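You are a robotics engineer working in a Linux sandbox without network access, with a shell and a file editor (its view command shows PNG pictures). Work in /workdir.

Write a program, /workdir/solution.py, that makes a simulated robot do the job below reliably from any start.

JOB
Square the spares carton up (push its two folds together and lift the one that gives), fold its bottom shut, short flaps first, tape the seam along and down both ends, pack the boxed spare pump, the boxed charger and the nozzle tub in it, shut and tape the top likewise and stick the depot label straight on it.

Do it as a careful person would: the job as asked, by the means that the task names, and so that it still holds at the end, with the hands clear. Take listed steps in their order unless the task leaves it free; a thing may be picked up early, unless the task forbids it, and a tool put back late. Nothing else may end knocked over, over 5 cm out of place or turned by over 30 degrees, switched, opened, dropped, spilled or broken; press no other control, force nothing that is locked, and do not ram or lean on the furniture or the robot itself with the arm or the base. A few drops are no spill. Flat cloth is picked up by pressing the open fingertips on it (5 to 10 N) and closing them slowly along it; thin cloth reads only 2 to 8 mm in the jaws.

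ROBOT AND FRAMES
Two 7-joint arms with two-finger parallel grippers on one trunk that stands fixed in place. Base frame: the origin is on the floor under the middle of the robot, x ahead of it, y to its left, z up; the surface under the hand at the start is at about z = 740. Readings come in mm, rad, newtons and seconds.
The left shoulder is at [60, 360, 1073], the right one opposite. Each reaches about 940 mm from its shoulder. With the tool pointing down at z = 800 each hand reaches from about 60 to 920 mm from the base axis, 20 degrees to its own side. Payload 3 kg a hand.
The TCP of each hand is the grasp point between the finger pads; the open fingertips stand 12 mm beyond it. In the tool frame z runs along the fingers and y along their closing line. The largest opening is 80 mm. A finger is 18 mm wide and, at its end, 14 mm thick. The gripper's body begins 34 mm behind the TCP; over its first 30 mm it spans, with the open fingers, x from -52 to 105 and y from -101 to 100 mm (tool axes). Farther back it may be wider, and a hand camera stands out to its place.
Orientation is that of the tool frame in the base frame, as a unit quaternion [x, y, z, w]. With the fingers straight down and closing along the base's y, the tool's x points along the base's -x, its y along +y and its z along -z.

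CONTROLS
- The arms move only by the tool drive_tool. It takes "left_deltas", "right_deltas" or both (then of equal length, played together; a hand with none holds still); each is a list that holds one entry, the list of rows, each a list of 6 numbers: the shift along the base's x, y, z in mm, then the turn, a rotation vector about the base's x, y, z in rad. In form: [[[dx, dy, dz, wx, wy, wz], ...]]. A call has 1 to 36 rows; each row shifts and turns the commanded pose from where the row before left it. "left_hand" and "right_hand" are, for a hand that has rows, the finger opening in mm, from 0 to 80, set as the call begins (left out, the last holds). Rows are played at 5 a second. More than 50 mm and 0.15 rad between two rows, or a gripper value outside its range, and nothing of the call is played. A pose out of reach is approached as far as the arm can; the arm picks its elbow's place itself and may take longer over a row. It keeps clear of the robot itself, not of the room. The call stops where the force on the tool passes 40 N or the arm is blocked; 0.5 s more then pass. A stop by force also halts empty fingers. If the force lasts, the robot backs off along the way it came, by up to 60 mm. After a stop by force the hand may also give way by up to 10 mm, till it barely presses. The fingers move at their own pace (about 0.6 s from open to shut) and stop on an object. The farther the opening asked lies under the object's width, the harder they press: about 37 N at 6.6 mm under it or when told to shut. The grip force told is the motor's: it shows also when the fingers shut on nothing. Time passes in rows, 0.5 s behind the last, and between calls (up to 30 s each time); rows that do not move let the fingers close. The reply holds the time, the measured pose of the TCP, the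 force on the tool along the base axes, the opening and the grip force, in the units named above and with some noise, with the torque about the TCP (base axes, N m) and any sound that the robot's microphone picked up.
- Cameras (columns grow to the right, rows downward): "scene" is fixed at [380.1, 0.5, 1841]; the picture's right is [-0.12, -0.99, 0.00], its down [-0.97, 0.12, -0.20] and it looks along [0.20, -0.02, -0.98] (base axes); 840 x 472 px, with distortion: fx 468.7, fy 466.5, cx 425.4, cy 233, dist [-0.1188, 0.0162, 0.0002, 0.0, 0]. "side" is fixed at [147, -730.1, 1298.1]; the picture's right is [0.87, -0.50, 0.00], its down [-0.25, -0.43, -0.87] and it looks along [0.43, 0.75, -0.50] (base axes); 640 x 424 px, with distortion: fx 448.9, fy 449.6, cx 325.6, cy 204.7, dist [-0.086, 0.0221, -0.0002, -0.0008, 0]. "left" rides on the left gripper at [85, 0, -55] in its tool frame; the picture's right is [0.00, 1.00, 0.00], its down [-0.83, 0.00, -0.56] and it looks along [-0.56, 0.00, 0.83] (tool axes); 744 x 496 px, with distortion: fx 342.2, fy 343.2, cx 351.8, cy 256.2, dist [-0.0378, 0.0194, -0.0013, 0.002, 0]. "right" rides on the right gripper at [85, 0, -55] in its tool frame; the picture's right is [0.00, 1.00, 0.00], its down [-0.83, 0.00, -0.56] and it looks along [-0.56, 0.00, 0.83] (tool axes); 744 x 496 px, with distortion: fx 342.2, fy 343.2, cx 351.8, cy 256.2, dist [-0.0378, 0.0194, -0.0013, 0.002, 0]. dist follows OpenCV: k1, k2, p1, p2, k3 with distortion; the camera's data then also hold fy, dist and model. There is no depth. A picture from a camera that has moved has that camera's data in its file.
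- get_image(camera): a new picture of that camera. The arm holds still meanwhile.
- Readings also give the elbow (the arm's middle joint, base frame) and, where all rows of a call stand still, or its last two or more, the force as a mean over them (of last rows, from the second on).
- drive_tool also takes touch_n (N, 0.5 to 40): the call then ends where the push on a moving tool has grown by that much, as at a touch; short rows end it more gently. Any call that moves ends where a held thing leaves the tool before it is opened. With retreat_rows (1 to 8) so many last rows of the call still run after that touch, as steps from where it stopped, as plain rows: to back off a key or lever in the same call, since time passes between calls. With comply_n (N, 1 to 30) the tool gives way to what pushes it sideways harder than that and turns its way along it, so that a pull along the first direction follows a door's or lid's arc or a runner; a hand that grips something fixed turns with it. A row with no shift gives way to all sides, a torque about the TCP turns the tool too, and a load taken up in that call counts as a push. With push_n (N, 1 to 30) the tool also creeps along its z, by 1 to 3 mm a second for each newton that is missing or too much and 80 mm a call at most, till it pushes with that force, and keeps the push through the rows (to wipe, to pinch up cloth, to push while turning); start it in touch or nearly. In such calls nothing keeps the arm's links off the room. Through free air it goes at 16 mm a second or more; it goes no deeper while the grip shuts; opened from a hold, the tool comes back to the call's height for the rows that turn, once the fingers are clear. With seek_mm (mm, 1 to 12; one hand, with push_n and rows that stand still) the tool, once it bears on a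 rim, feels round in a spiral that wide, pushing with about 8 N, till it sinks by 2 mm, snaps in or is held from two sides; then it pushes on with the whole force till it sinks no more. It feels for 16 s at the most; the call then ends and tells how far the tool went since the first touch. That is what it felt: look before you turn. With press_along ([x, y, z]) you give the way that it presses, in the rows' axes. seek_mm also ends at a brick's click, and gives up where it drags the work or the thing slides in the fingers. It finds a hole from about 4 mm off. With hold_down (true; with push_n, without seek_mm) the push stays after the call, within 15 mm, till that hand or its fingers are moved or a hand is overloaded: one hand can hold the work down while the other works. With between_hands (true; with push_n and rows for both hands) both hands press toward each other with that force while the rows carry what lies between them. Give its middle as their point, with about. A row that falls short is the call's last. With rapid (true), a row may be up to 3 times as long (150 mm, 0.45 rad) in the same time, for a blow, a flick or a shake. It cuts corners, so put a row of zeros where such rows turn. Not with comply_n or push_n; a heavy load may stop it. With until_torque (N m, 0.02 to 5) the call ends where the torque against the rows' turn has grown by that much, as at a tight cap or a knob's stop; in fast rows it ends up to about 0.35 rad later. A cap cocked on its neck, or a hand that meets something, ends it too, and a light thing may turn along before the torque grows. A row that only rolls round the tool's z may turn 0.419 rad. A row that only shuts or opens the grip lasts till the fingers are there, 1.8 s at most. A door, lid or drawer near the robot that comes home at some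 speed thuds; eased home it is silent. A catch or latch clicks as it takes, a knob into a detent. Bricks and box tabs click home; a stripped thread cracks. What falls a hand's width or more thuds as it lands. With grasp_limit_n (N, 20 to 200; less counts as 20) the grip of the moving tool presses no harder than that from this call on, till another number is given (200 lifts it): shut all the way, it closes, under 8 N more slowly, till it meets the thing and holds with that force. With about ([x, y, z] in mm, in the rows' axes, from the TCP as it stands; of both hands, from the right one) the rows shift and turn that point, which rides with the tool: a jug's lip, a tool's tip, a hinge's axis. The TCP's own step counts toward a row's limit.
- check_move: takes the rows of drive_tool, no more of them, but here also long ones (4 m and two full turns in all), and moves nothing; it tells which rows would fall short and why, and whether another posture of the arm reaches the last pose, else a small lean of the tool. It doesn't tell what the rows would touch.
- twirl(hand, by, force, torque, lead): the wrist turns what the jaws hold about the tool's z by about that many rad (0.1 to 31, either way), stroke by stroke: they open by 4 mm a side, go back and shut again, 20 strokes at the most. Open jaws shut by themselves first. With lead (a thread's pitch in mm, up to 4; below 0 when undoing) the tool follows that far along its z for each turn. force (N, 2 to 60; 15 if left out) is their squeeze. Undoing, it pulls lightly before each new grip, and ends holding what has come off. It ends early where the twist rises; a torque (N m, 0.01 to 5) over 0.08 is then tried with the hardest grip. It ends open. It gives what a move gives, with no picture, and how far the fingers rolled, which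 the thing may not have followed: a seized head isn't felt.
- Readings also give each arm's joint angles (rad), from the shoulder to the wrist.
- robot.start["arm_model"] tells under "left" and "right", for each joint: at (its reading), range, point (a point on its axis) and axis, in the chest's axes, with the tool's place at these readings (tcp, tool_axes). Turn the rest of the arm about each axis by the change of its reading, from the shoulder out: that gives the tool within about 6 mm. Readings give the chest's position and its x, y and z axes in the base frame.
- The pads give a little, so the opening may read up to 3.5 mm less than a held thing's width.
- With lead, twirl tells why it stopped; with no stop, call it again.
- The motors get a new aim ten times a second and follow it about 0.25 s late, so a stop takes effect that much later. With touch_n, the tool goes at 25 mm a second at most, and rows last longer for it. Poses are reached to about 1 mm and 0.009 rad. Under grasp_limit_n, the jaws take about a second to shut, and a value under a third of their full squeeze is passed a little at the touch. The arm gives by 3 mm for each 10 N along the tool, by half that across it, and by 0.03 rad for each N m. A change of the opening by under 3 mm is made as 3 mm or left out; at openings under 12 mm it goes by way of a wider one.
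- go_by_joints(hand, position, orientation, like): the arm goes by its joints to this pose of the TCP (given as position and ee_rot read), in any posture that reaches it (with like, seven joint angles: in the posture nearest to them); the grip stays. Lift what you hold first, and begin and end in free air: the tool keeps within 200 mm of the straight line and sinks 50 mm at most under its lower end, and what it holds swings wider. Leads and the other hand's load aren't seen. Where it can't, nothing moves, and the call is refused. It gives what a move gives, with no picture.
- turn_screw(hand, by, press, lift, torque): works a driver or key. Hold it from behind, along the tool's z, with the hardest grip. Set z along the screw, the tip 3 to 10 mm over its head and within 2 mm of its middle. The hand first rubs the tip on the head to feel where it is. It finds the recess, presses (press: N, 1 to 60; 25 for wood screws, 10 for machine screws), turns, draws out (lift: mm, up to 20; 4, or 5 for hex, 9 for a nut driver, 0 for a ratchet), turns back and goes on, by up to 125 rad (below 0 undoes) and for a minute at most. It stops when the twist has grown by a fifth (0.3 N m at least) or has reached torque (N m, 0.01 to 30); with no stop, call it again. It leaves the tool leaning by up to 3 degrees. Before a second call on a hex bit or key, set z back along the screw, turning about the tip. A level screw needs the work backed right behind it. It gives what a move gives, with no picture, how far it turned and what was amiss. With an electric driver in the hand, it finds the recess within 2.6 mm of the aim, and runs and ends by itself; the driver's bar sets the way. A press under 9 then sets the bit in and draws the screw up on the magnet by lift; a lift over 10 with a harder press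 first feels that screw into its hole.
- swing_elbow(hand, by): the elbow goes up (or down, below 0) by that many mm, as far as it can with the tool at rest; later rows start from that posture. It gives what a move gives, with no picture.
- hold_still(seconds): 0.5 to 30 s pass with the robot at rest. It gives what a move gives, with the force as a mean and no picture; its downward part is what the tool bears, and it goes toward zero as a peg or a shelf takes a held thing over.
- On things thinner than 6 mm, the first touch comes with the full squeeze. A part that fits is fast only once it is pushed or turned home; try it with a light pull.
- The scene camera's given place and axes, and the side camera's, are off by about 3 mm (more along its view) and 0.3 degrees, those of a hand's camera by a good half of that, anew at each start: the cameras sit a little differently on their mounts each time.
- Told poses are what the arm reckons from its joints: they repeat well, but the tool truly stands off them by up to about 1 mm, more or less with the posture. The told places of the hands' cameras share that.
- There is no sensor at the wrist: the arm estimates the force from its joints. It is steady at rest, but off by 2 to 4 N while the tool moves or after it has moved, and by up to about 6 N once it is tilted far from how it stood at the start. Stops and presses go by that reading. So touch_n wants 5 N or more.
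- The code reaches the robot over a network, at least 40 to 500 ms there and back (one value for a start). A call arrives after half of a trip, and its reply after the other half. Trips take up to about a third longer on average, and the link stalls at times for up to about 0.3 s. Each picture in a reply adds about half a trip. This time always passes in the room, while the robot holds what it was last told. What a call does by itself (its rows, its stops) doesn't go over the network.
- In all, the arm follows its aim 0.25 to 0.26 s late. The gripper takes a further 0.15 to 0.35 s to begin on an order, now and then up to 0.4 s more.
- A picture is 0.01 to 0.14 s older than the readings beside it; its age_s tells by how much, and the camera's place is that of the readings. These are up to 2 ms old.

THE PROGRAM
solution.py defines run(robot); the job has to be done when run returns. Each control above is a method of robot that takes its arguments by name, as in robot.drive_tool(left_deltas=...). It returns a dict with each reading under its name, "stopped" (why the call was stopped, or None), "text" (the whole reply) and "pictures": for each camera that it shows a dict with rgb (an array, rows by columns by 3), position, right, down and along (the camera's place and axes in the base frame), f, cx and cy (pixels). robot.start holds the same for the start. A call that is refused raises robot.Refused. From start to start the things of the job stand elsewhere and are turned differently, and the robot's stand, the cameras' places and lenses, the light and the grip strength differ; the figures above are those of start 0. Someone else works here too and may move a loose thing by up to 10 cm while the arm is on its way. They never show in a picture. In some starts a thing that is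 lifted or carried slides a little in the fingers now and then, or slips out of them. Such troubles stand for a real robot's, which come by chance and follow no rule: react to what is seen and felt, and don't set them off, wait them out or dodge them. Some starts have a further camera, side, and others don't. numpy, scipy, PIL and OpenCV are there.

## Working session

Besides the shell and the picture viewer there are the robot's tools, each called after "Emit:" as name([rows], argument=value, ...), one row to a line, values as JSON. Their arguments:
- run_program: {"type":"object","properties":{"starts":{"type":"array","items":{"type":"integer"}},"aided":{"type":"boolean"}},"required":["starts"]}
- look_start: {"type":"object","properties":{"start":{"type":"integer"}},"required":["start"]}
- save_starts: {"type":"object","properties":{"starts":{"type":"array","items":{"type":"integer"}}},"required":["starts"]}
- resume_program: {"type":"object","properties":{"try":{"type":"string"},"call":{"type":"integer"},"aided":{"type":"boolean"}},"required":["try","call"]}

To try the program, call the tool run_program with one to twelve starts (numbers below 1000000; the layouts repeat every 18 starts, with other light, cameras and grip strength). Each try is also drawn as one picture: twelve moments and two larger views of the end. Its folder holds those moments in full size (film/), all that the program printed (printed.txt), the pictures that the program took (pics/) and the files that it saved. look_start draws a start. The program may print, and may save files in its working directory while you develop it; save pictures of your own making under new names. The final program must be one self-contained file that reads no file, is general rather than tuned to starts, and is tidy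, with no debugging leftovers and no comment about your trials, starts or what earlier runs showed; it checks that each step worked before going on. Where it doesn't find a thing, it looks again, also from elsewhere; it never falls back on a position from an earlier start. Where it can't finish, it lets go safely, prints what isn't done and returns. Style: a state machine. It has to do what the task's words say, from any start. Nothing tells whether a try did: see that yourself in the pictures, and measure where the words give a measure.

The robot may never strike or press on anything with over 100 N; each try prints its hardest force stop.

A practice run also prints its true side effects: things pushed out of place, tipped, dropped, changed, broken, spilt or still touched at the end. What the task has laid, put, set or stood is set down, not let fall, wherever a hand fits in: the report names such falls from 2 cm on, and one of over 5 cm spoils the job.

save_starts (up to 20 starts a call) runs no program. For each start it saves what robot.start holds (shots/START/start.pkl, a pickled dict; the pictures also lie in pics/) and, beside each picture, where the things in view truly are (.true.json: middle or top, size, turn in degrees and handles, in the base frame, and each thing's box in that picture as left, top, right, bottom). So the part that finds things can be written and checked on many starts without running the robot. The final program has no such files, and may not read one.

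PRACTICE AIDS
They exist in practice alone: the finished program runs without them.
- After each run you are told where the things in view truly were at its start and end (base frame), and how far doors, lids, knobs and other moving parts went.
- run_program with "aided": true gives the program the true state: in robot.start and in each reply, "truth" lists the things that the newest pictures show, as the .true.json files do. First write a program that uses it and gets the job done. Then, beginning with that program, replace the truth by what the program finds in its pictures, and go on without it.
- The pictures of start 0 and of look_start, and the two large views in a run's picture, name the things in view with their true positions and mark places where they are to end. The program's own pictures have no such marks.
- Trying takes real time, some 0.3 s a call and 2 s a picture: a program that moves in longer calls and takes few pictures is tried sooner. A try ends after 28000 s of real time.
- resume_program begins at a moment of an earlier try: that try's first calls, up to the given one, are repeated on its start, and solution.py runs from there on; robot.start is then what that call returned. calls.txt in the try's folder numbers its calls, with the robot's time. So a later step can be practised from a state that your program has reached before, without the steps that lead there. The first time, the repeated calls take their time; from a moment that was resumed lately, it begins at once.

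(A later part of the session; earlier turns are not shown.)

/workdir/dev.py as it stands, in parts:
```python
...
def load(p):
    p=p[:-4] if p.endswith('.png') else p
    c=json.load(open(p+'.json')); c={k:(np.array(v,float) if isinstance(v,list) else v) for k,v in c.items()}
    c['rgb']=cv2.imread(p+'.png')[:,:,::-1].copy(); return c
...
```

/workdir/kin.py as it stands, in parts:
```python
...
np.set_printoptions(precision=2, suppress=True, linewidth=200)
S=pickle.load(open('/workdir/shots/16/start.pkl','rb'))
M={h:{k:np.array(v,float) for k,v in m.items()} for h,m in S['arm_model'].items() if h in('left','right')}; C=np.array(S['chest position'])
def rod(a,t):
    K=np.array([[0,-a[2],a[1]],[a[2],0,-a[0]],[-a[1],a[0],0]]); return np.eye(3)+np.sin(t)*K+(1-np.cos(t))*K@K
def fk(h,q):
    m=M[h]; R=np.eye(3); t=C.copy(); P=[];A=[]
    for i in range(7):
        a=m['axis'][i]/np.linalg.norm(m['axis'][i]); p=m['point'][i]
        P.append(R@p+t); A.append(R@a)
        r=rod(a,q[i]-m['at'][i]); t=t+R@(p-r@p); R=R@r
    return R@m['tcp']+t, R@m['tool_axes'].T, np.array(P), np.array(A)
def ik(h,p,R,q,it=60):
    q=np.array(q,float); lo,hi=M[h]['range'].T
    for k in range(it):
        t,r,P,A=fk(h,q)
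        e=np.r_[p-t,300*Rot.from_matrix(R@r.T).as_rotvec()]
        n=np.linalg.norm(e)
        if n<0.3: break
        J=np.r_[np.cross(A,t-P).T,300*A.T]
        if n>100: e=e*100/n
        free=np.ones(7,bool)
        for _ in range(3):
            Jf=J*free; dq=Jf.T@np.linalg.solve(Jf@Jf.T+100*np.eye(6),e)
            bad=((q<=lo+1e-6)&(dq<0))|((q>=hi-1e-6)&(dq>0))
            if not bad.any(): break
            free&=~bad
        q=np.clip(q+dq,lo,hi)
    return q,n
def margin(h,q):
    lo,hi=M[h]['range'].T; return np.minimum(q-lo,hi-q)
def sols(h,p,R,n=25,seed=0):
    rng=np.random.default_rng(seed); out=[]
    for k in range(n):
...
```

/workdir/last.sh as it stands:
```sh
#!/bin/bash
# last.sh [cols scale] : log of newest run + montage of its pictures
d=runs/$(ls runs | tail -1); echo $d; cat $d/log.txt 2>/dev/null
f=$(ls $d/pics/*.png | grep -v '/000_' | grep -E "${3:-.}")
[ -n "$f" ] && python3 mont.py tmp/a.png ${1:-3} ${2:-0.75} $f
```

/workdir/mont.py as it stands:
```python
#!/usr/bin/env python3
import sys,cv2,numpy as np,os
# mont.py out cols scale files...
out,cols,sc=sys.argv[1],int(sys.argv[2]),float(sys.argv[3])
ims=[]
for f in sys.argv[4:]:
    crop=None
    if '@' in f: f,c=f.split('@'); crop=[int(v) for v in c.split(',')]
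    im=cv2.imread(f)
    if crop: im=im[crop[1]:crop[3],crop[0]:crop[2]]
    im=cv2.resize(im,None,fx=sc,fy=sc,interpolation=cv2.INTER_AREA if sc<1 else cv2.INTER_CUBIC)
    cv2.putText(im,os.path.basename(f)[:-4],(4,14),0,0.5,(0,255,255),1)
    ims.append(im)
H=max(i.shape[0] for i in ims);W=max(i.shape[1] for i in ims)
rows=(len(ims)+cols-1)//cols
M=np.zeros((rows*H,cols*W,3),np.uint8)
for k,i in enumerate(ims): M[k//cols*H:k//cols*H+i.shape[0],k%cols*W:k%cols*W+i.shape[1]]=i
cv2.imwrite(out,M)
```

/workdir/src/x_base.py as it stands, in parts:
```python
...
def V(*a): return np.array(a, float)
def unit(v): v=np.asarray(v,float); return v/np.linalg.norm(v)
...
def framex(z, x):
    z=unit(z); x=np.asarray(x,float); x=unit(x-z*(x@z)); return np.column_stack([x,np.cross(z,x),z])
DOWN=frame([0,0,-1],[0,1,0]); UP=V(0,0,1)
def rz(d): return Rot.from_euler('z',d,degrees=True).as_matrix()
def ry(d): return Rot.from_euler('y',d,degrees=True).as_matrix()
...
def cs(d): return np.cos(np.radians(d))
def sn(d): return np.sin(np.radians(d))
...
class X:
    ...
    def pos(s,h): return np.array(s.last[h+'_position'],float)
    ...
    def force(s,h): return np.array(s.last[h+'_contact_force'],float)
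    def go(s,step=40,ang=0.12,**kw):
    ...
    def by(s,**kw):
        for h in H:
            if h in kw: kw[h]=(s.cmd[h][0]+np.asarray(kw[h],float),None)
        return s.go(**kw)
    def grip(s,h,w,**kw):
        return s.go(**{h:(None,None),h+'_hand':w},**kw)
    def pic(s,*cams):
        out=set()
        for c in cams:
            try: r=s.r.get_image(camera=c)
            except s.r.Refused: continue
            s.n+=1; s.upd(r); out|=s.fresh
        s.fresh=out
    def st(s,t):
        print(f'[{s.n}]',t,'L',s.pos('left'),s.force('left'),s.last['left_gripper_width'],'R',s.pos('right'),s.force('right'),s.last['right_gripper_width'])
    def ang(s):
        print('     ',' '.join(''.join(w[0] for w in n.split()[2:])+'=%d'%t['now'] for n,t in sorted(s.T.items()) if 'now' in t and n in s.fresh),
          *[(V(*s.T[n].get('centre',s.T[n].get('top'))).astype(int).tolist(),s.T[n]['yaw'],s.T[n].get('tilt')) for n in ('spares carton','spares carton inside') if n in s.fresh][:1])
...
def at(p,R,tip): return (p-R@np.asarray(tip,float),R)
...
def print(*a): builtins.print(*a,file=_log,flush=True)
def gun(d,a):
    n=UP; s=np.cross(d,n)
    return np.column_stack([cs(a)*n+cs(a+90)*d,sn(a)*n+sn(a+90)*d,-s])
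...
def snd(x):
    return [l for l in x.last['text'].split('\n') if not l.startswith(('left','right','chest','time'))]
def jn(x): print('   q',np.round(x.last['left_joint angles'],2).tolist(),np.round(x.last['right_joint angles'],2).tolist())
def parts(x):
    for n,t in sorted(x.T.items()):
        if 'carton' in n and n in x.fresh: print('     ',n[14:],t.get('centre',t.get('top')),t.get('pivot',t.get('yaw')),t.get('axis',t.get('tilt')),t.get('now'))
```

```bash
cd /workdir && ./last.sh 3 0.8 side
```

```text
runs/019_start16
[4] pre L [556.1 -32.4 983.6] [ 0.2 -0.2 -0.5] 0.0 R [ 555.5 -359.7  984.9] [-1.6  0.  -1.6] 0.0
      bbf=0 btf=-1 bw=91 fbf=1 lbf=0 ltf=1 lw=88 rbf=0 rtf=0 rw=88 ([443, -194, 876], -90.0, 90)
[6] (0, 15, 30) L [556.4 -81.9 978.8] [2.2 5.4 0.8] 0.0 R [ 556.  -310.8  980.9] [ 0.1 -4.7 -1.2] 0.0
      bbf=0 btf=-1 bw=91 fbf=1 lbf=26 ltf=1 lw=88 rbf=25 rtf=0 rw=88 ([443, -194, 876], -90.0, 90)
[7] (45, 58) L [ 555.8 -104.1  960.4] [0.3 3.3 3.2] 0.0 R [ 556.5 -287.7  962.4] [-0.9 -1.6  2.6] 0.0
      bbf=0 btf=-1 bw=91 fbf=1 lbf=55 ltf=1 lw=88 rbf=54 rtf=0 rw=88 ([443, -194, 876], -90.0, 90)
[8] 90 L [ 556.9 -112.5  944. ] [-1.7  6.1  5.8] 0.0 R [ 557.  -278.7  945.9] [ 0.1 -2.5  3.4] 0.0
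      bbf=0 btf=0 bw=91 fbf=1 lbf=85 ltf=1 lw=88 rbf=81 rtf=0 rw=88 ([444, -195, 876], -90.0, 90)
[10] rel L [ 555.1   34.1 1040.3] [ 0.  -0.2 -0.9] 0.0 R [ 555.9 -297.4 1042. ] [-1.2  1.  -4.1] 0.0
      bbf=0 btf=0 bw=90 fbf=1 lbf=44 ltf=1 lw=89 rbf=42 rtf=0 rw=89 ([443, -192, 876], -90.0, 90)
[13] 110 L [ 555.4   34.5 1041.4] [ 0.6 -0.1 -1. ] 0.0 R [ 556.9 -273.7  931. ] [ 0.1 -7.2 12.8] 0.0
      bbf=0 btf=0 bw=90 fbf=0 ftf=1 lbf=44 lw=89 rbf=103 rtf=0 rw=89 ([445, -184, 876], -89.0, 90)
[14] rel L [ 555.9   34.4 1041.2] [ 0.2 -0.4 -0.3] 0.0 R [ 555.7 -271.9 1024.6] [-0.1  0.6 -2.7] 0.0
      bbf=0 btf=0 bw=89 fbf=0 lbf=44 ltf=1 lw=90 rbf=52 rtf=0 rw=90 ([444, -184, 876], -89.0, 90)
[15] 130 L [ 555.1   34.8 1041.6] [ 0.2 -0.7 -0.5] 0.0 R [ 558.8 -276.8  929.4] [-0.8  1.3 30.3] 0.0
      bbf=0 btf=1 bw=90 fbf=0 ftf=0 lbf=44 lw=89 rbf=125 rtf=0 rw=89 ([447, -176, 876], -89.0, 90)
[16] rel L [ 555.8   34.4 1041.2] [ 0.1 -0.8 -0.2] 0.0 R [ 556.  -278.  1014.4] [-2.2  0.5 -1. ] 0.0
      bbf=0 btf=0 bw=91 fbf=0 lbf=44 ltf=1 lw=88 rbf=65 rtf=0 rw=88 ([444, -176, 876], -89.0, 90)
  STOP 17 stopped in row 16 (right hand): the force on the tool passed its limit at 50 N (the readings are from after the stop); the commanded pose is now the m
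[17] 150 L [ 555.6   34.6 1041.3] [ 0.5 -0.8 -0.6] 0.0 R [ 561.7 -281.5  935.7] [-0.6  1.8  4.7] 0.0
      bbf=0 btf=3 bw=92 fbf=-1 ftf=-1 lbf=44 lw=87 rbf=94 rtf=0 rw=87 ([447, -177, 880], -87.0, 90)
[18] rel L [ 555.8   34.5 1041.2] [ 1.  -1.5 -0.3] 0.0 R [ 560.1 -282.3 1035.3] [-0.9  0.1 -1.8] 0.0
      bbf=0 btf=1 bw=92 fbf=-1 lbf=44 ltf=1 lw=87 rbf=65 rtf=0 rw=87 ([444, -174, 876], -87.0, 90)
      bbf=0 bw=92 fbf=-1 lbf=44 ltf=1 lw=87 rbf=65 rtf=0 rw=87 ([444, -174, 876], -87.0, 90)
```

View /workdir/tmp/a.png

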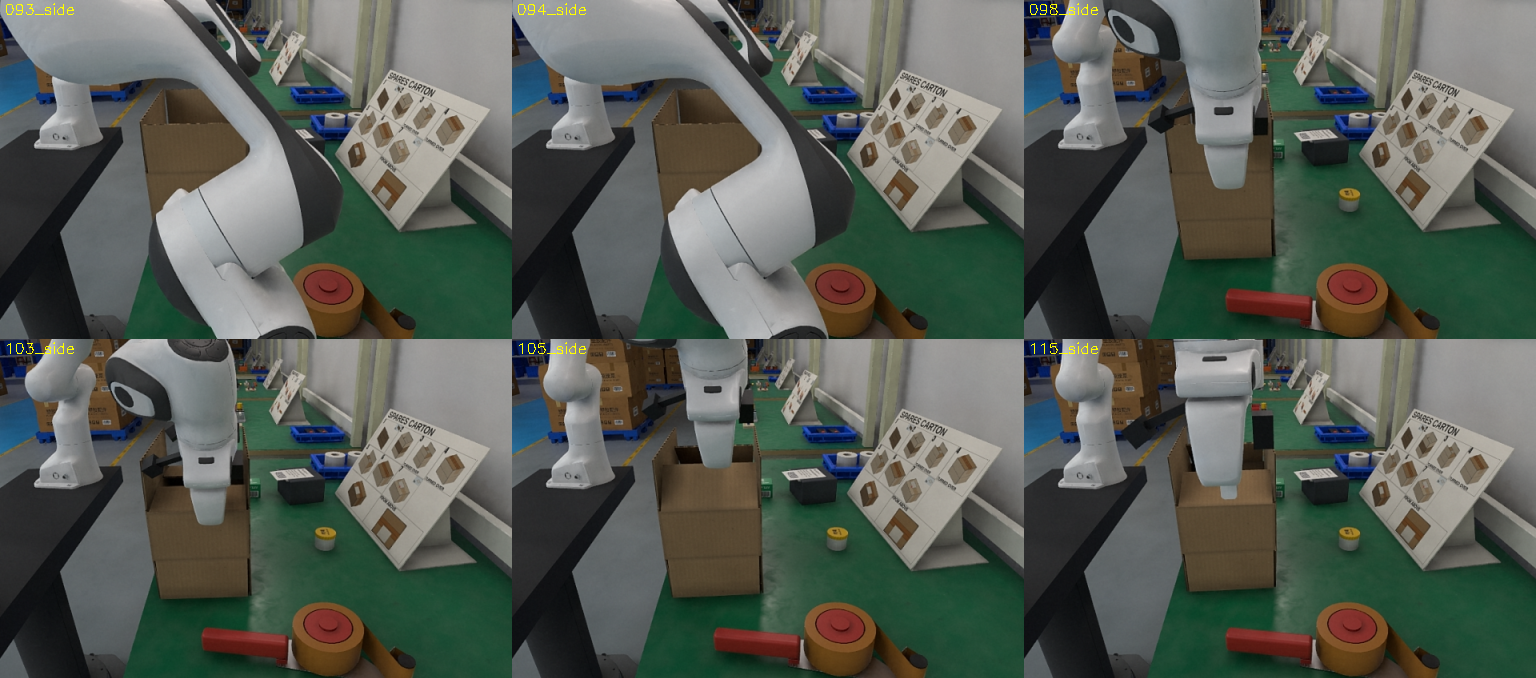

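```bash
cd /workdir && tail -1 runs/019_start16/calls.txt
cat src/x_base.py - > solution.py <<'EOF'
def run(robot):
    x=X(robot); x.pic('side','scene')
    u=V(cs(-87),sn(-87),0); v=np.cross(UP,u); C=V(530.5,-173,927)
    def P(a,b,z): return C+u*a+v*b+UP*z
    def tip(h,a,r,lean=30):
        s=-1 if h=='left' else 1
        R=framex(-UP*cs(lean)-s*v*sn(lean),s*v)
        return at(P(0,s*(87-r*sn(a)+2*cs(a)),r*cs(a)+2*sn(a)),R,(-9 if a<90-lean else 9,0,12))
    x.go(right=(P(250,100,200),framex(-UP,u)),ang=0.08)
    x.go(**{h:(tip(h,-25,70)[0]+UP*90,tip(h,0,0)[1]) for h in H},left_hand=40,right_hand=40,ang=0.08); x.st('pre'); jn(x)
    x.go(**{h:tip(h,-15,70) for h in H}); x.pic('side'); x.ang()
    for A in ((0,8),(16,),(25,),(35,),(45,),(60,),(75,),(90,)):
        ok=x.go(**{h:[tip(h,a,65 if a<60 else 47) for a in A] for h in H},step=5); x.st(A); x.ang()
        if not ok: break
    x.pic('side')
    x.by(left=UP*100,right=UP*100); x.st('rel'); x.pic('side','scene'); x.ang()
EOF
```

```text
88 324.4 s get_image
```

Emit:
resume_program(try="019_start16", call=88, aided=true)

```text
start 16: the program ran to its end; ended at 347 s after 13 calls; force stops 2, the hardest at 50 N; side effects: none; picture: runs/020_start16/film.png
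truly, at the start (base frame, mm): spares carton middle [610.0, -107.0, 742.0], turned -84.0 degrees; boxed spare pump middle [620.0, 175.0, 763.0], turned -1.0 degrees; spares carton inside top [566.0, -111.0, 828.0], turned -84.0 degrees; boxed charger middle [563.0, 286.0, 759.0], turned -125.0 degrees; nozzle tub middle [803.0, -146.0, 759.0], turned 87.0 degrees; depot label middle [767.0, 147.0, 815.0], turned -79.0 degrees; spares carton front bottom flap middle [517.0, -116.0, 742.0], turned to 0.0 degrees (shut 90.0, open 0.0); spares carton left bottom flap middle [517.0, -81.0, 749.0], turned to 0.0 degrees (shut 90.0, open 0.0); spares carton back bottom flap middle [533.0, -285.0, 752.0], turned to 0.0 degrees (shut 90.0, open 0.0); spares carton left wall middle [606.0, -72.0, 749.0], turned to 2.0 degrees (shut 90.0, open 0.0); spares carton back wall middle [627.0, -276.0, 752.0], turned to 178.0 degrees (shut 90.0, open 0.0); spares carton right bottom flap middle [541.0, -319.0, 745.0], turned to -0.0 degrees (shut 90.0, open 0.0); spares carton right wall middle [630.0, -311.0, 745.0], turned to 2.0 degrees (shut 90.0, open 0.0); label feeder middle [793.0, 152.0, 777.0], turned -79.0 degrees; spares carton left top flap middle [696.0, -63.0, 749.0], turned to 0.0 degrees (shut 90.0, open 0.0); spares carton front top flap middle [703.0, -97.0, 742.0], turned to 0.0 degrees (shut 90.0, open 0.0)
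truly, at the end (base frame, mm): spares carton middle [441.0, -178.0, 876.0], turned -87.0 degrees; boxed spare pump middle [620.0, 175.0, 763.0], turned -1.0 degrees; spares carton inside top [527.0, -174.0, 921.0], turned -87.0 degrees; boxed charger middle [563.0, 286.0, 759.0], turned -125.0 degrees; nozzle tub middle [803.0, -146.0, 759.0], turned 87.0 degrees; depot label middle [767.0, 147.0, 815.0], turned -79.0 degrees; spares carton front bottom flap middle [442.0, -178.0, 970.0], turned to 1.3 degrees (shut 90.0, open 0.0); spares carton back bottom flap middle [614.0, -172.0, 970.0], turned to 1.1 degrees (shut 90.0, open 0.0); spares carton left bottom flap middle [523.0, -83.0, 954.0], turned to 44.5 degrees (shut 90.0, open 0.0); spares carton right bottom flap middle [532.0, -257.0, 941.0], turned to 65.4 degrees (shut 90.0, open 0.0); spares carton back wall middle [614.0, -172.0, 876.0], turned to 90.8 degrees (shut 90.0, open 0.0); spares carton right wall middle [533.0, -296.0, 876.0], turned to 89.2 degrees (shut 90.0, open 0.0); spares carton left wall middle [522.0, -53.0, 876.0], turned to 89.2 degrees (shut 90.0, open 0.0); spares carton front top flap middle [442.0, -178.0, 783.0], turned to 1.5 degrees (shut 90.0, open 0.0); spares carton back top flap middle [614.0, -172.0, 783.0], turned to 0.8 degrees (shut 90.0, open 0.0); spares carton right top flap middle [533.0, -296.0, 787.0], turned to -0.0 degrees (shut 90.0, open 0.0)
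truly, parts that move: spares carton front bottom flap turns from 90 (shut) to 0 (open) degrees: 0 at the start, -1.7 to 2.7 on the way, 1.3 at the end; spares carton left bottom flap turns from 90 (shut) to 0 (open) degrees: 0 at the start, 0 to 86.6 on the way, 44.5 at the end; spares carton back bottom flap turns from 90 (shut) to 0 (open) degrees: 0 at the start, 0 to 4 on the way, 1.1 at the end; spares carton left wall turns from 90 (shut) to 0 (open) degrees: 2 at the start, 2 to 90.6 on the way, 89.2 at the end; spares carton back wall turns from 90 (shut) to 0 (open) degrees: 178 at the start, 89.4 to 178 on the way, 90.8 at the end; spares carton right bottom flap turns from 90 (shut) to 0 (open) degrees: -0 at the start, -0 to 125.7 on the way, 65.4 at the end; spares carton right wall turns from 90 (shut) to 0 (open) degrees: 2 at the start, 2 to 90.6 on the way, 89.2 at the end; spares carton left top flap turns from 90 (shut) to 0 (open) degrees: 0 at the start, 0 to 1.3 on the way, 1.3 at the end
```

```bash
cd /workdir && ./last.sh 2 1 side
```

```text
runs/020_start16
[4] pre L [ 398.5 -178.9 1085.8] [-0.4 -0.3  0.4] 40.0 R [ 661.4 -166.3 1085.2] [ 0.3 -1.9 -1.1] 40.0
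   q [0.5, 0.2, 0.66, 1.89, -0.74, 1.01, 1.57] [-0.1, 0.78, 0.69, 0.97, -0.25, 2.0, -2.7]
      bbf=0 btf=1 bw=92 fbf=-1 ftf=0 lbf=44 ltf=1 lw=87 rbf=65 rtf=0 rw=87 ([444, -174, 876], -87.0, 90)
[7] (0, 8) L [ 430.3 -180.   998.2] [-15.5   0.    1.8] 40.0 R [ 627.4 -168.4 1000.1] [13.8 -0.6 -1. ] 40.0
      bbf=3 btf=1 bw=90 fbf=2 ftf=0 lbf=44 ltf=1 lw=89 rbf=65 rtf=0 rw=89 ([443, -177, 876], -87.0, 90)
[8] (16,) L [ 428.8 -182.9  997.1] [-35.4  -0.9   2.6] 40.0 R [ 625.2 -169.2 1001.3] [35.1  0.5  1.2] 40.0
      bbf=4 btf=0 bw=90 fbf=2 ftf=1 lbf=44 ltf=1 lw=89 rbf=65 rtf=0 rw=89 ([441, -177, 876], -87.0, 90)
  STOP 9 stopped in row 2 (left hand): the force on the tool passed its limit at 45 N (the readings are from after the stop); the commanded pose is now the mea
[9] (25,) L [ 427.8 -184.5  995.8] [-4.9 -0.4  1.5] 40.0 R [ 625.1 -170.9 1001.4] [ 3.6 -0.1  0.7] 40.0
      bbf=3 btf=0 bw=90 fbf=2 ftf=1 lbf=44 ltf=1 lw=89 rbf=65 rtf=0 rw=89 ([441, -178, 876], -87.0, 90)
[11] rel L [ 428.3 -184.1 1096.1] [-1.1  0.9 -0.1] 40.0 R [ 624.3 -170.5 1101.3] [-0.7 -1.4 -1.6] 40.0
      bbf=1 btf=0 bw=90 fbf=1 ftf=1 lbf=44 ltf=1 lw=89 rbf=65 rtf=0 rw=89 ([441, -178, 876], -87.0, 90)
```

View /workdir/tmp/a.png

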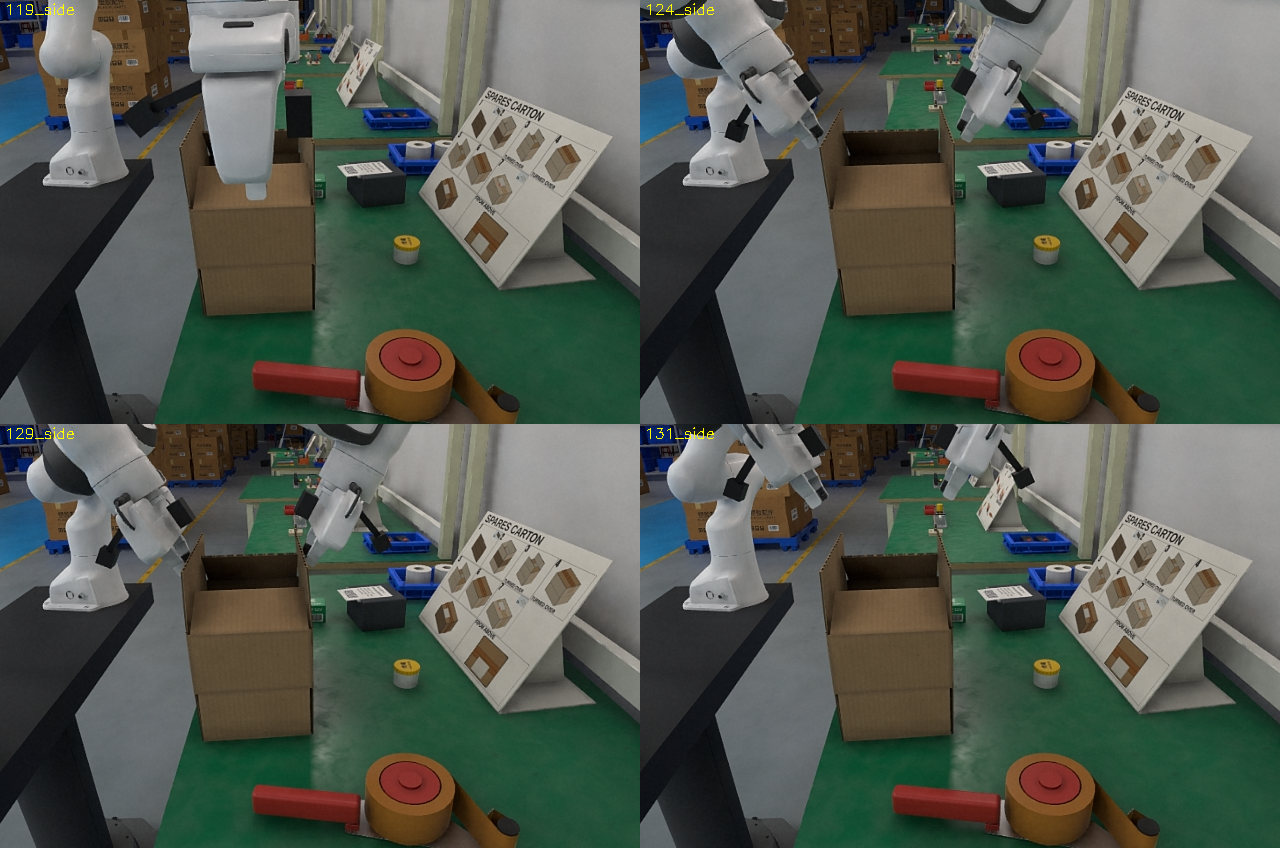

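```bash
cd /workdir && cat src/x_base.py - > solution.py <<'EOF'
def run(robot):
    x=X(robot); x.pic('side','scene')
    u=V(0,-1,0); v=V(1,0,0); C=V(530,-196,923)
    def P(a,b,z): return C+u*a+v*b+UP*z
    S={'left':-1,'right':1}; g=17
    def end(h,a,b,z,e=-9): return at(P(S[h]*a,b,z),framex(-S[h]*u*cs(g)-UP*sn(g),UP),(e,0,12))
    def short(h,a,r=32): return end(h,122-r*sn(a)+2*cs(a),0,r*cs(a)+2*sn(a))
    x.go(**{h:end(h,150,0,32) for h in H},left_hand=60,right_hand=60,ang=0.08); x.st('pre'); x.ang()
    for A in ((0,15,30),(45,60),(75,90,100)):
        x.go(**{h:[short(h,a) for a in A] for h in H},step=5); x.st(A); x.ang()
    x.by(left=-UP*3,right=-UP*3); x.st('more'); x.ang()
    RA=framex(-UP*cs(20)-v*sn(20),-v)
    def A(a,b,z): return at(P(a,b,z),RA,(-9,0,12))
    x.go(left=[end('left',110,0,35),end('left',170,0,120),A(-30,5,130)],left_hand=80,ang=0.08); x.st('over'); x.pic('side'); x.ang()
    x.go(left=[A(-20,5,60)],step=15); x.st('A1'); x.ang()
    x.go(left=[A(-8,7,35),A(0,20,2)],step=8); x.st('A2'); x.ang()
    x.go(right=[end('right',110,0,15),end('right',150,0,40),end('right',150,-87,105),end('right',102,-87,100)],right_hand=0,step=20); x.st('B'); x.pic('side'); x.ang()
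    def lg(a,p=3): return end('right',102,-87+85*sn(a),4+85*cs(a)+2*sn(a)-p)
    for L in ((0,),(8,16,24),(35,45),(55,65),(78,90)):
        x.go(right=[lg(a) for a in L],step=6); x.st(L); x.ang()
    x.pic('side')
    RV=framex(-UP,-v)
    def l2(a,p=3): return at(P(-30,87-85*sn(a),4+85*cs(a)+2*sn(a)-p),RV,(0,0,12))
    x.go(left=[A(0,15,20),A(-30,10,115),l2(0,-15)],step=20,ang=0.08); x.st('A up'); x.ang()
    for L in ((0,),(8,16,24),(35,45),(55,65)):
        x.go(left=[l2(a) for a in L],step=6); x.st(L); x.ang()
    x.go(right=[end('right',102,-2,30),end('right',102,-20,75),end('right',200,0,120)],step=20); x.st('B off'); x.ang()
    x.go(left=[l2(78),l2(90)],step=6); x.st(90); x.ang()
    x.go(left=[l2(70),l2(45,-30),l2(45,-100)],step=15); x.pic('side','scene'); x.ang(); parts(x)
EOF
```

```text
(no output)
```

Emit:
resume_program(try="018_start16", call=67, aided=true)

```text
start 16: the program ran to its end; ended at 344 s after 29 calls; force stops 0; side effects: none; picture: runs/021_start16/film.png
truly, at the start (base frame, mm): spares carton middle [610.0, -107.0, 742.0], turned -84.0 degrees; boxed spare pump middle [620.0, 175.0, 763.0], turned -1.0 degrees; spares carton inside top [566.0, -111.0, 828.0], turned -84.0 degrees; boxed charger middle [563.0, 286.0, 759.0], turned -125.0 degrees; nozzle tub middle [803.0, -146.0, 759.0], turned 87.0 degrees; depot label middle [767.0, 147.0, 815.0], turned -79.0 degrees; spares carton front bottom flap middle [517.0, -116.0, 742.0], turned to 0.0 degrees (shut 90.0, open 0.0); spares carton left bottom flap middle [517.0, -81.0, 749.0], turned to 0.0 degrees (shut 90.0, open 0.0); spares carton back bottom flap middle [533.0, -285.0, 752.0], turned to 0.0 degrees (shut 90.0, open 0.0); spares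 carton left wall middle [606.0, -72.0, 749.0], turned to 2.0 degrees (shut 90.0, open 0.0); spares carton back wall middle [627.0, -276.0, 752.0], turned to 178.0 degrees (shut 90.0, open 0.0); spares carton right bottom flap middle [541.0, -319.0, 745.0], turned to -0.0 degrees (shut 90.0, open 0.0); spares carton right wall middle [630.0, -311.0, 745.0], turned to 2.0 degrees (shut 90.0, open 0.0); label feeder middle [793.0, 152.0, 777.0], turned -79.0 degrees; spares carton left top flap middle [696.0, -63.0, 749.0], turned to 0.0 degrees (shut 90.0, open 0.0); spares carton front top flap middle [703.0, -97.0, 742.0], turned to 0.0 degrees (shut 90.0, open 0.0)
truly, at the end (base frame, mm): spares carton middle [449.0, -195.0, 876.0], turned -90.0 degrees; boxed spare pump middle [620.0, 175.0, 763.0], turned -1.0 degrees; spares carton inside top [536.0, -195.0, 921.0], turned -90.0 degrees; boxed charger middle [563.0, 286.0, 759.0], turned -125.0 degrees; nozzle tub middle [803.0, -146.0, 759.0], turned 87.0 degrees; depot label middle [767.0, 147.0, 815.0], turned -79.0 degrees; spares carton back bottom flap middle [592.0, -195.0, 958.0], turned to 45.3 degrees (shut 90.0, open 0.0); spares carton front bottom flap middle [482.0, -195.0, 955.0], turned to 50.5 degrees (shut 90.0, open 0.0); spares carton left bottom flap middle [536.0, -117.0, 925.0], turned to 87.2 degrees (shut 90.0, open 0.0); spares carton right bottom flap middle [536.0, -274.0, 925.0], turned to 87.4 degrees (shut 90.0, open 0.0); spares carton right wall middle [536.0, -317.0, 876.0], turned to 90.0 degrees (shut 90.0, open 0.0); spares carton back wall middle [623.0, -195.0, 876.0], turned to 90.0 degrees (shut 90.0, open 0.0); spares carton left wall middle [536.0, -73.0, 876.0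], turned to 90.0 degrees (shut 90.0, open 0.0); spares carton right top flap middle [536.0, -317.0, 787.0], turned to -0.0 degrees (shut 90.0, open 0.0); spares carton back top flap middle [622.0, -195.0, 783.0], turned to 1.5 degrees (shut 90.0, open 0.0); spares carton left top flap middle [536.0, -74.0, 787.0], turned to 1.3 degrees (shut 90.0, open 0.0)
truly, parts that move: spares carton front bottom flap turns from 90 (shut) to 0 (open) degrees: 0 at the start, 0 to 90.3 on the way, 50.5 at the end; spares carton left bottom flap turns from 90 (shut) to 0 (open) degrees: 0 at the start, 0 to 99.7 on the way, 87.2 at the end; spares carton back bottom flap turns from 90 (shut) to 0 (open) degrees: 0 at the start, -2.4 to 90 on the way, 45.3 at the end; spares carton left wall turns from 90 (shut) to 0 (open) degrees: 2 at the start, 2 to 90.3 on the way, 90 at the end; spares carton back wall turns from 90 (shut) to 0 (open) degrees: 178 at the start, 89.7 to 178 on the way, 90 at the end; spares carton right bottom flap turns from 90 (shut) to 0 (open) degrees: -0 at the start, -0 to 102.1 on the way, 87.4 at the end; spares carton right wall turns from 90 (shut) to 0 (open) degrees: 2 at the start, 2 to 90.3 on the way, 90 at the end; spares carton left top flap turns from 90 (shut) to 0 (open) degrees: 0 at the start, 0 to 1.3 on the way, 1.3 at the end
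```

```bash
cd /workdir && ./last.sh 3 0.9 side
```

```text
runs/021_start16
[3] pre L [529.6 -37.2 966.8] [ 0.5  0.1 -1.1] 60.1 R [ 529.4 -354.6  966.2] [-3.8  2.8 -3.6] 60.1
      bbf=0 bw=91 fbf=1 ftf=1 lbf=0 ltf=1 lw=88 rbf=0 rtf=0 rw=88 ([443, -194, 876], -90.0, 90)
[4] (0, 15, 30) L [531.6 -74.8 964.7] [ 2.4 11.6  3.5] 60.1 R [ 530.2 -316.6  964.6] [-3.9 -6.6  1.4] 60.1
      bbf=0 btf=0 bw=90 fbf=1 lbf=21 ltf=1 lw=89 rbf=20 rtf=0 rw=89 ([444, -195, 876], -90.0, 90)
[5] (45, 60) L [531.2 -88.7 955.1] [2.  7.5 5.4] 60.1 R [ 530.  -302.   954.9] [-4.6  1.7  4.6] 60.1
      bbf=0 bw=90 fbf=1 ftf=0 lbf=53 ltf=1 lw=89 rbf=52 rtf=0 rw=89 ([444, -195, 876], -90.0, 90)
[6] (75, 90, 100) L [530.  -97.8 934.7] [1.8 0.7 7.4] 60.1 R [ 529.9 -294.6  933.8] [-2.   3.   5.7] 60.1
      bbf=0 bw=90 fbf=1 ftf=0 lbf=94 ltf=1 lw=89 rbf=94 rtf=0 rw=89 ([444, -195, 876], -90.0, 90)
[7] more L [529.9 -98.1 931.3] [2.1 0.4 7. ] 60.1 R [ 529.7 -294.6  930.1] [-1.1  4.2  4.9] 60.1
      bbf=0 bw=90 fbf=1 ftf=0 lbf=99 ltf=1 lw=89 rbf=100 rtf=0 rw=89 ([444, -195, 876], -90.0, 90)
[8] over L [ 530.1 -165.5 1066.3] [0.8 0.6 0.5] 80.0 R [ 529.5 -294.5  929.3] [-2.3  4.3  1.9] 60.1
      bbf=0 btf=0 bw=90 fbf=1 ftf=0 lbf=51 lw=89 rbf=102 rtf=0 rw=89 ([444, -195, 876], -90.0, 90)
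[10] A1 L [ 529.9 -175.7  996.2] [ 0.5 -0.4 -0.6] 80.0 R [ 529.5 -294.7  929.2] [-2.1  4.4  2.2] 60.1
      bbf=0 btf=0 bw=90 fbf=1 ftf=0 lbf=51 lw=89 rbf=102 rtf=0 rw=89 ([444, -195, 876], -90.0, 90)
[11] A2 L [ 544.4 -196.2  938.9] [-0.6 -2.   2.5] 80.0 R [ 529.5 -294.7  929.3] [-1.8  4.7  2.9] 60.1
      bbf=-1 btf=1 bw=89 fbf=1 ftf=-1 lbf=90 lw=90 rbf=102 rtf=0 rw=90 ([448, -196, 876], -90.0, 90)
[12] B L [ 545.2 -196.1  939.5] [ 0.1 -2.8  3.2] 79.8 R [ 442.4 -306.1 1033.9] [-4.1  1.5 -2. ] 0.0
      bbf=-1 btf=1 bw=89 fbf=1 ftf=0 lbf=90 ltf=1 lw=90 rbf=90 rw=90 ([448, -196, 876], -90.0, 90)
[14] (0,) L [ 545.2 -196.1  939.6] [ 0.7 -2.7  3. ] 79.8 R [ 443.1 -307.1 1023.3] [-3.1  4.2  7.3] 0.0
      bbf=-1 btf=2 bw=89 fbf=1 ftf=0 lbf=90 ltf=1 lw=90 rbf=89 rw=90 ([448, -196, 876], -90.0, 90)
[15] (8, 16, 24) L [ 545.7 -196.   939.9] [ 1.5 -2.7  3.7] 80.0 R [ 476.8 -307.4 1015.7] [-7.5  2.3  4. ] 0.0
      bbf=-1 btf=2 bw=89 fbf=24 ftf=-1 lbf=89 ltf=1 lw=90 rbf=89 rw=90 ([449, -196, 876], -90.0, 90)
[16] (35, 45) L [ 545.4 -195.9  939.7] [ 0.7 -2.2  3.6] 80.0 R [ 503.4 -307.1  997.8] [-6.   2.4  5.6] 0.0
      bbf=-1 btf=2 bw=89 fbf=46 ftf=-1 lbf=90 ltf=1 lw=90 rbf=89 rw=90 ([449, -196, 876], -90.0, 90)
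[17] (55, 65) L [ 545.2 -195.9  939.6] [ 0.5 -2.1  3.2] 80.0 R [ 520.1 -307.2  974. ] [-3.3  2.1  2.9] 0.0
      bbf=-1 btf=2 bw=89 fbf=65 ftf=0 lbf=90 lw=90 rbf=90 rtf=0 rw=90 ([449, -196, 876], -90.0, 90)
[18] (78, 90) L [ 545.3 -195.9  939.8] [-0.1 -0.5  1.5] 80.0 R [ 528.3 -307.2  939.6] [-2.8  0.6  5. ] 0.0
      bbf=-2 btf=1 bw=89 fbf=90 ftf=0 lbf=90 lw=90 rbf=90 rtf=0 rw=90 ([447, -196, 876], -90.0, 90)
[20] A up L [ 616.4 -165.9 1037.8] [ 0.1 -1.3 -0.1] 80.0 R [ 528.2 -306.4  939.6] [-2.5  0.8  6.5] 0.0
      bbf=-1 btf=1 bw=89 fbf=90 ftf=0 lbf=90 lw=90 rbf=90 rtf=0 rw=90 ([447, -196, 876], -90.0, 90)
[21] (0,) L [ 616.3 -165.9 1025.4] [ 0.  -0.8  8.1] 80.0 R [ 528.  -306.4  939.6] [-2.5  0.5  5.7] 0.0
      bbf=-1 btf=1 bw=89 fbf=90 ftf=0 lbf=90 lw=90 rbf=90 rtf=0 rw=90 ([447, -196, 876], -90.0, 90)
[22] (8, 16, 24) L [ 583.7 -166.  1021.8] [ 3.1 -0.6 11.3] 80.0 R [ 528.  -306.3  939.5] [-2.8  1.2  5.3] 0.0
      bbf=16 btf=-2 bw=89 fbf=90 ftf=3 lbf=90 lw=90 rbf=90 rtf=0 rw=90 ([441, -195, 876], -90.0, 90)
[23] (35, 45) L [ 556.4 -165.7 1001.7] [-1.9 -0.3  8.8] 80.0 R [ 528.  -306.3  939.6] [-2.8  1.3  5.1] 0.0
      bbf=44 btf=3 bw=89 fbf=90 ftf=-2 lbf=90 lw=90 rbf=90 rtf=0 rw=90 ([450, -196, 876], -90.0, 90)
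[24] (55, 65) L [ 539.9 -165.9  976.4] [-2.3  1.7  6.9] 80.0 R [ 528.1 -306.3  939.6] [-2.9  1.5  5.3] 0.0
      bbf=65 bw=89 fbf=90 ftf=-3 lbf=90 ltf=1 lw=90 rbf=90 rtf=0 rw=90 ([452, -196, 876], -90.0, 90)
[25] B off L [ 539.8 -166.1  975.1] [-1.2  1.4  5.8] 80.0 R [ 529.2 -405.  1053.1] [-2.2  4.  -2.7] 0.0
      bbf=66 btf=4 bw=89 fbf=53 ftf=-1 lbf=88 ltf=1 lw=90 rbf=88 rw=90 ([453, -195, 876], -90.0, 90)
[26] 90 L [ 532.1 -166.3  941.5] [0.  1.2 6.9] 80.0 R [ 529.4 -404.5 1054. ] [-2.9  3.8 -2.9] 0.0
      bbf=90 btf=2 bw=89 fbf=56 ftf=1 lbf=89 ltf=1 lw=90 rbf=89 rw=90 ([449, -195, 876], -90.0, 90)
      bbf=45 btf=1 bw=90 fbf=50 lbf=87 ltf=1 lw=90 rbf=87 rtf=0 rw=90 ([449, -195, 876], -90.0, 90)
       [449.0, -195.0, 876.0] -90.0 90 None
      back bottom flap [592.0, -195.0, 958.0] [623.0, -195.0, 927.0] [0.0, -1.0, 0.0] 45.3
      back top flap [622.0, -195.0, 783.0] [623.0, -195.0, 826.0] [0.0, 1.0, 0.0] 1.5
      back wall [623.0, -195.0, 876.0] [621.0, -315.0, 876.0] [0.0, 0.0, 1.0] 90.0
      front bottom flap [482.0, -195.0, 955.0] [449.0, -195.0, 927.0] [0.0, 1.0, 0.0] 50.5
      inside [536.0, -195.0, 921.0] -90.0 None None
      left bottom flap [536.0, -117.0, 925.0] [536.0, -73.0, 923.0] [1.0, 0.0, 0.0] 87.2
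      left top flap [536.0, -74.0, 787.0] [536.0, -73.0, 830.0] [-1.0, 0.0, 0.0] 1.3
      left wall [536.0, -73.0, 876.0] [621.0, -75.0, 876.0] [0.0, 0.0, 1.0] 90.0
      right bottom flap [536.0, -274.0, 925.0] [536.0, -317.0, 923.0] [-1.0, 0.0, 0.0] 87.4
      right top flap [536.0, -317.0, 787.0] [536.0, -317.0, 830.0] [1.0, 0.0, 0.0] -0.0
      right wall [536.0, -317.0, 876.0] [451.0, -315.0, 876.0] [0.0, 0.0, 1.0] 90.0
```

View /workdir/tmp/a.png

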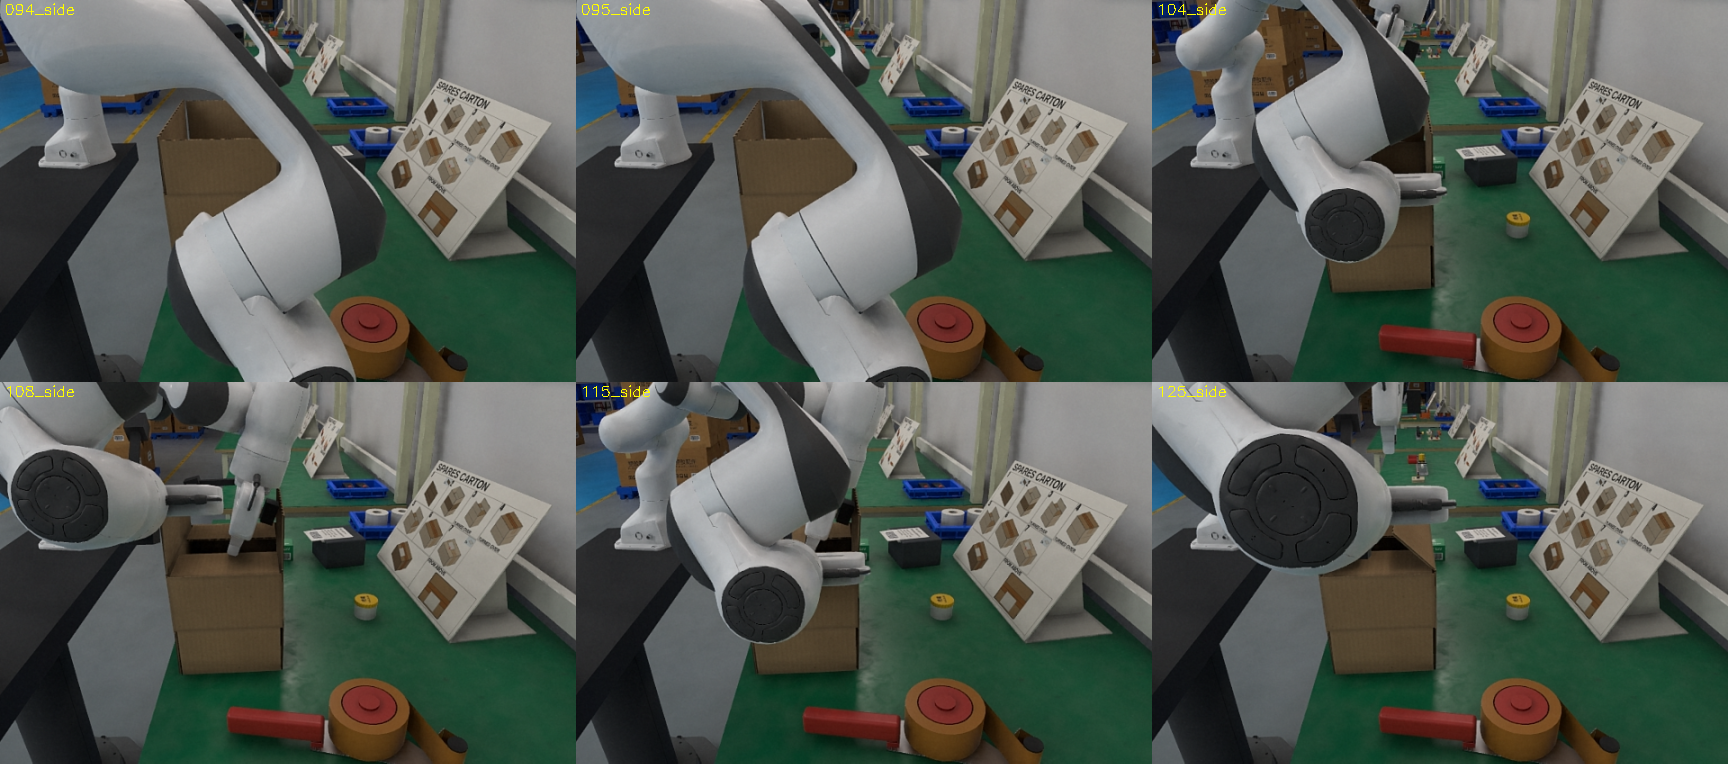

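```bash
cd /workdir && python3 - <<'EOF'
import pickle
S=pickle.load(open('shots/16/start.pkl','rb'))
M={h:{k:S['arm_model'][h][k] for k in('at','axis','point','tcp','tool_axes','range')} for h in('left','right')}
open('src/x_base.py','a').write('ARM='+repr(M)+'''
def fk(h,q):
    m={k:np.array(v,float) for k,v in ARM[h].items()}; R=np.eye(3); t=V(0,0,1072.9); P=[];A=[]
    for i in range(7):
        a=unit(m['axis'][i]); p=m['point'][i]; P.append(R@p+t); A.append(R@a)
        r=Rot.from_rotvec(a*(q[i]-m['at'][i])).as_matrix(); t=t+R@(p-r@p); R=R@r
    return R@m['tcp']+t, R@m['tool_axes'].T, np.array(P), np.array(A)
def balls(h,q,wd,extra=()):
    t,R,P,A=fk(h,q); B=[]; W=P[4]; z=A[4]; y=-A[5]
    for l,b,r in ((0,0,50),(50,0,52),(80,0,50),(0,220,60),(0,290,58),(52,180,42),(80,140,28),(85,110,28),(90,80,28),(95,50,30)): B.append(('fore',W+y*l-z*b,r))
    for l in (-55,0,55): B.append(('elbow',P[3]+A[3]*l,58))
    for b in (130,160,195,240): B.append(('wrist',t-R[:,2]*b,47))
    B.append(('knob',t+R@V(0,70,-115),25))
    for yy in range(-83,84,15):
        for b,r in ((51,17),(76,24)): B.append(('slab',t+R@V(0,np.clip(yy,r-101,101-r),-b),r))
    B+= [('box',t+R@V(-38,0,-58),17),('box',t+R@V(-38,0,-68),17),('cam',t+R@V(90,0,-63),19),('stalk',t+R@V(60,0,-85),12)]
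    for s in (-1,1):
        for b in (4,-10,-25): B.append(('finger',t+R@V(0,s*(wd/2+7),b),8))
    return B+[(n,t+R@p,r) for n,p,r in extra]
def gunballs(T,h):
    B=[('handle',V(a,-15.5,0),15) for a in range(-142,-30,20)]+[('roll',V(34+32*cs(a),9+32*sn(a),0),29) for a in range(0,360,30)]+[('roller',V(141,-50.5,z),12) for z in(-16,0,14)]
    return [(n,T.T@(p-h),r) for n,p,r in B]
def gap(L,Rr):
    D=np.linalg.norm(np.array([b[1] for b in L])[:,None]-np.array([b[1] for b in Rr]),axis=2)-np.array([b[2] for b in L])[:,None]-np.array([b[2] for b in Rr])
    i,j=np.unravel_index(D.argmin(),D.shape); return '%d %s-%s'%(D.min(),L[i][0],Rr[j][0])
def clear(x,extra=()):
    return gap(*[balls(h,x.last[h+'_joint angles'],x.last[h+'_gripper_width'],extra if h=='right' else ()) for h in H])
''')
EOF
tail -1 runs/021_start16/calls.txt
cat src/x_base.py - > solution.py <<'EOF'
def run(robot):
    x=X(robot)
    u=V(0,-1,0); v=V(1,0,0); C=V(536,-195,929)
    def P(a,b,z): return C+u*a+v*b+UP*z
    G=rz(-12); O=V(691,-466,769)
    T=ry(-17)@DOWN; h=V(-44,-15.5,-3); ro=V(141,-50.5,0); ex=gunballs(T,h)
    p=O+G@h
    f=u*cs(35)+v*sn(35); n=np.cross(UP,f); RL=framex(-UP*cs(40)+n*sn(40),-n)
    def L(a,b,z): return at(P(a,b,z),RL,(9,0,12))
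    x.go(right=(p+UP*200,G@T),right_hand=50,ang=0.08)
    x.go(right=[(p+UP*80,G@T),(p,G@T)],left=[L(50,0,90),L(50,0,70)],step=30,ang=0.08); x.st('at')
    x.grip('right',0); x.grip('right',0)
    x.go(left=L(50,0,-4),right=(p+UP*200,None),step=15); x.st('held'); x.pic('side','scene'); x.ang()
    def W(t,z,a):
        G=gun(u,a); return (P(t,0,z)+G@(h-ro),G@T)
    def rep(t):
        print(x.n,t,'F',x.force('right'),'w',x.last['right_gripper_width'],'L',x.force('left'),'e',x.pos('right')-x.cmd['right'][0],clear(x,ex),snd(x)); x.ang()
    x.go(right=(V(680,-420,1150),W(0,0,170)[1]),ang=0.08); rep('w0'); jn(x)
    x.go(right=(V(630,-300,1180),None)); rep('w1'); jn(x); x.pic('side','scene')
EOF
```

```text
96 344.1 s get_image
```

Emit:
resume_program(try="021_start16", call=96, aided=true)

```text
start 16: the program ran to its end; ended at 367 s after 11 calls; force stops 0; side effects: none; picture: runs/022_start16/film.png
truly, at the start (base frame, mm): spares carton middle [610.0, -107.0, 742.0], turned -84.0 degrees; boxed spare pump middle [620.0, 175.0, 763.0], turned -1.0 degrees; spares carton inside top [566.0, -111.0, 828.0], turned -84.0 degrees; boxed charger middle [563.0, 286.0, 759.0], turned -125.0 degrees; nozzle tub middle [803.0, -146.0, 759.0], turned 87.0 degrees; depot label middle [767.0, 147.0, 815.0], turned -79.0 degrees; spares carton front bottom flap middle [517.0, -116.0, 742.0], turned to 0.0 degrees (shut 90.0, open 0.0); spares carton left bottom flap middle [517.0, -81.0, 749.0], turned to 0.0 degrees (shut 90.0, open 0.0); spares carton back bottom flap middle [533.0, -285.0, 752.0], turned to 0.0 degrees (shut 90.0, open 0.0); spares carton left wall middle [606.0, -72.0, 749.0], turned to 2.0 degrees (shut 90.0, open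 0.0); spares carton back wall middle [627.0, -276.0, 752.0], turned to 178.0 degrees (shut 90.0, open 0.0); spares carton right bottom flap middle [541.0, -319.0, 745.0], turned to -0.0 degrees (shut 90.0, open 0.0); spares carton right wall middle [630.0, -311.0, 745.0], turned to 2.0 degrees (shut 90.0, open 0.0); label feeder middle [793.0, 152.0, 777.0], turned -79.0 degrees; spares carton left top flap middle [696.0, -63.0, 749.0], turned to 0.0 degrees (shut 90.0, open 0.0); spares carton front top flap middle [703.0, -97.0, 742.0], turned to 0.0 degrees (shut 90.0, open 0.0)
truly, at the end (base frame, mm): spares carton middle [449.0, -195.0, 876.0], turned -90.0 degrees; boxed spare pump middle [620.0, 175.0, 763.0], turned -1.0 degrees; spares carton inside top [536.0, -195.0, 921.0], turned -90.0 degrees; boxed charger middle [563.0, 286.0, 759.0], turned -125.0 degrees; nozzle tub middle [803.0, -146.0, 759.0], turned 87.0 degrees; depot label middle [767.0, 147.0, 815.0], turned -79.0 degrees; spares carton back bottom flap middle [592.0, -195.0, 958.0], turned to 45.3 degrees (shut 90.0, open 0.0); spares carton front bottom flap middle [482.0, -195.0, 955.0], turned to 50.5 degrees (shut 90.0, open 0.0); spares carton right bottom flap middle [536.0, -274.0, 925.0], turned to 87.4 degrees (shut 90.0, open 0.0); spares carton left bottom flap middle [536.0, -117.0, 925.0], turned to 87.2 degrees (shut 90.0, open 0.0); spares carton back wall middle [623.0, -195.0, 876.0], turned to 90.0 degrees (shut 90.0, open 0.0); spares carton right wall middle [536.0, -317.0, 876.0], turned to 90.0 degrees (shut 90.0, open 0.0); spares carton left wall middle [536.0, -73.0, 876.0], turned to 90.0 degrees (shut 90.0, open 0.0); spares carton back top flap middle [622.0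, -195.0, 783.0], turned to 1.5 degrees (shut 90.0, open 0.0); spares carton front top flap middle [450.0, -195.0, 783.0], turned to 1.5 degrees (shut 90.0, open 0.0); spares carton right top flap middle [536.0, -317.0, 787.0], turned to -0.0 degrees (shut 90.0, open 0.0)
truly, parts that move: spares carton front bottom flap turns from 90 (shut) to 0 (open) degrees: 0 at the start, 0 to 90.3 on the way, 50.5 at the end; spares carton left bottom flap turns from 90 (shut) to 0 (open) degrees: 0 at the start, 0 to 99.7 on the way, 87.2 at the end; spares carton back bottom flap turns from 90 (shut) to 0 (open) degrees: 0 at the start, -2.4 to 90 on the way, 45.3 at the end; spares carton left wall turns from 90 (shut) to 0 (open) degrees: 2 at the start, 2 to 90.3 on the way, 90 at the end; spares carton back wall turns from 90 (shut) to 0 (open) degrees: 178 at the start, 89.7 to 178 on the way, 90 at the end; spares carton right bottom flap turns from 90 (shut) to 0 (open) degrees: -0 at the start, -0 to 102.1 on the way, 87.4 at the end; spares carton right wall turns from 90 (shut) to 0 (open) degrees: 2 at the start, 2 to 90.3 on the way, 90 at the end; spares carton left top flap turns from 90 (shut) to 0 (open) degrees: 0 at the start, 0 to 1.3 on the way, 1.3 at the end
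```

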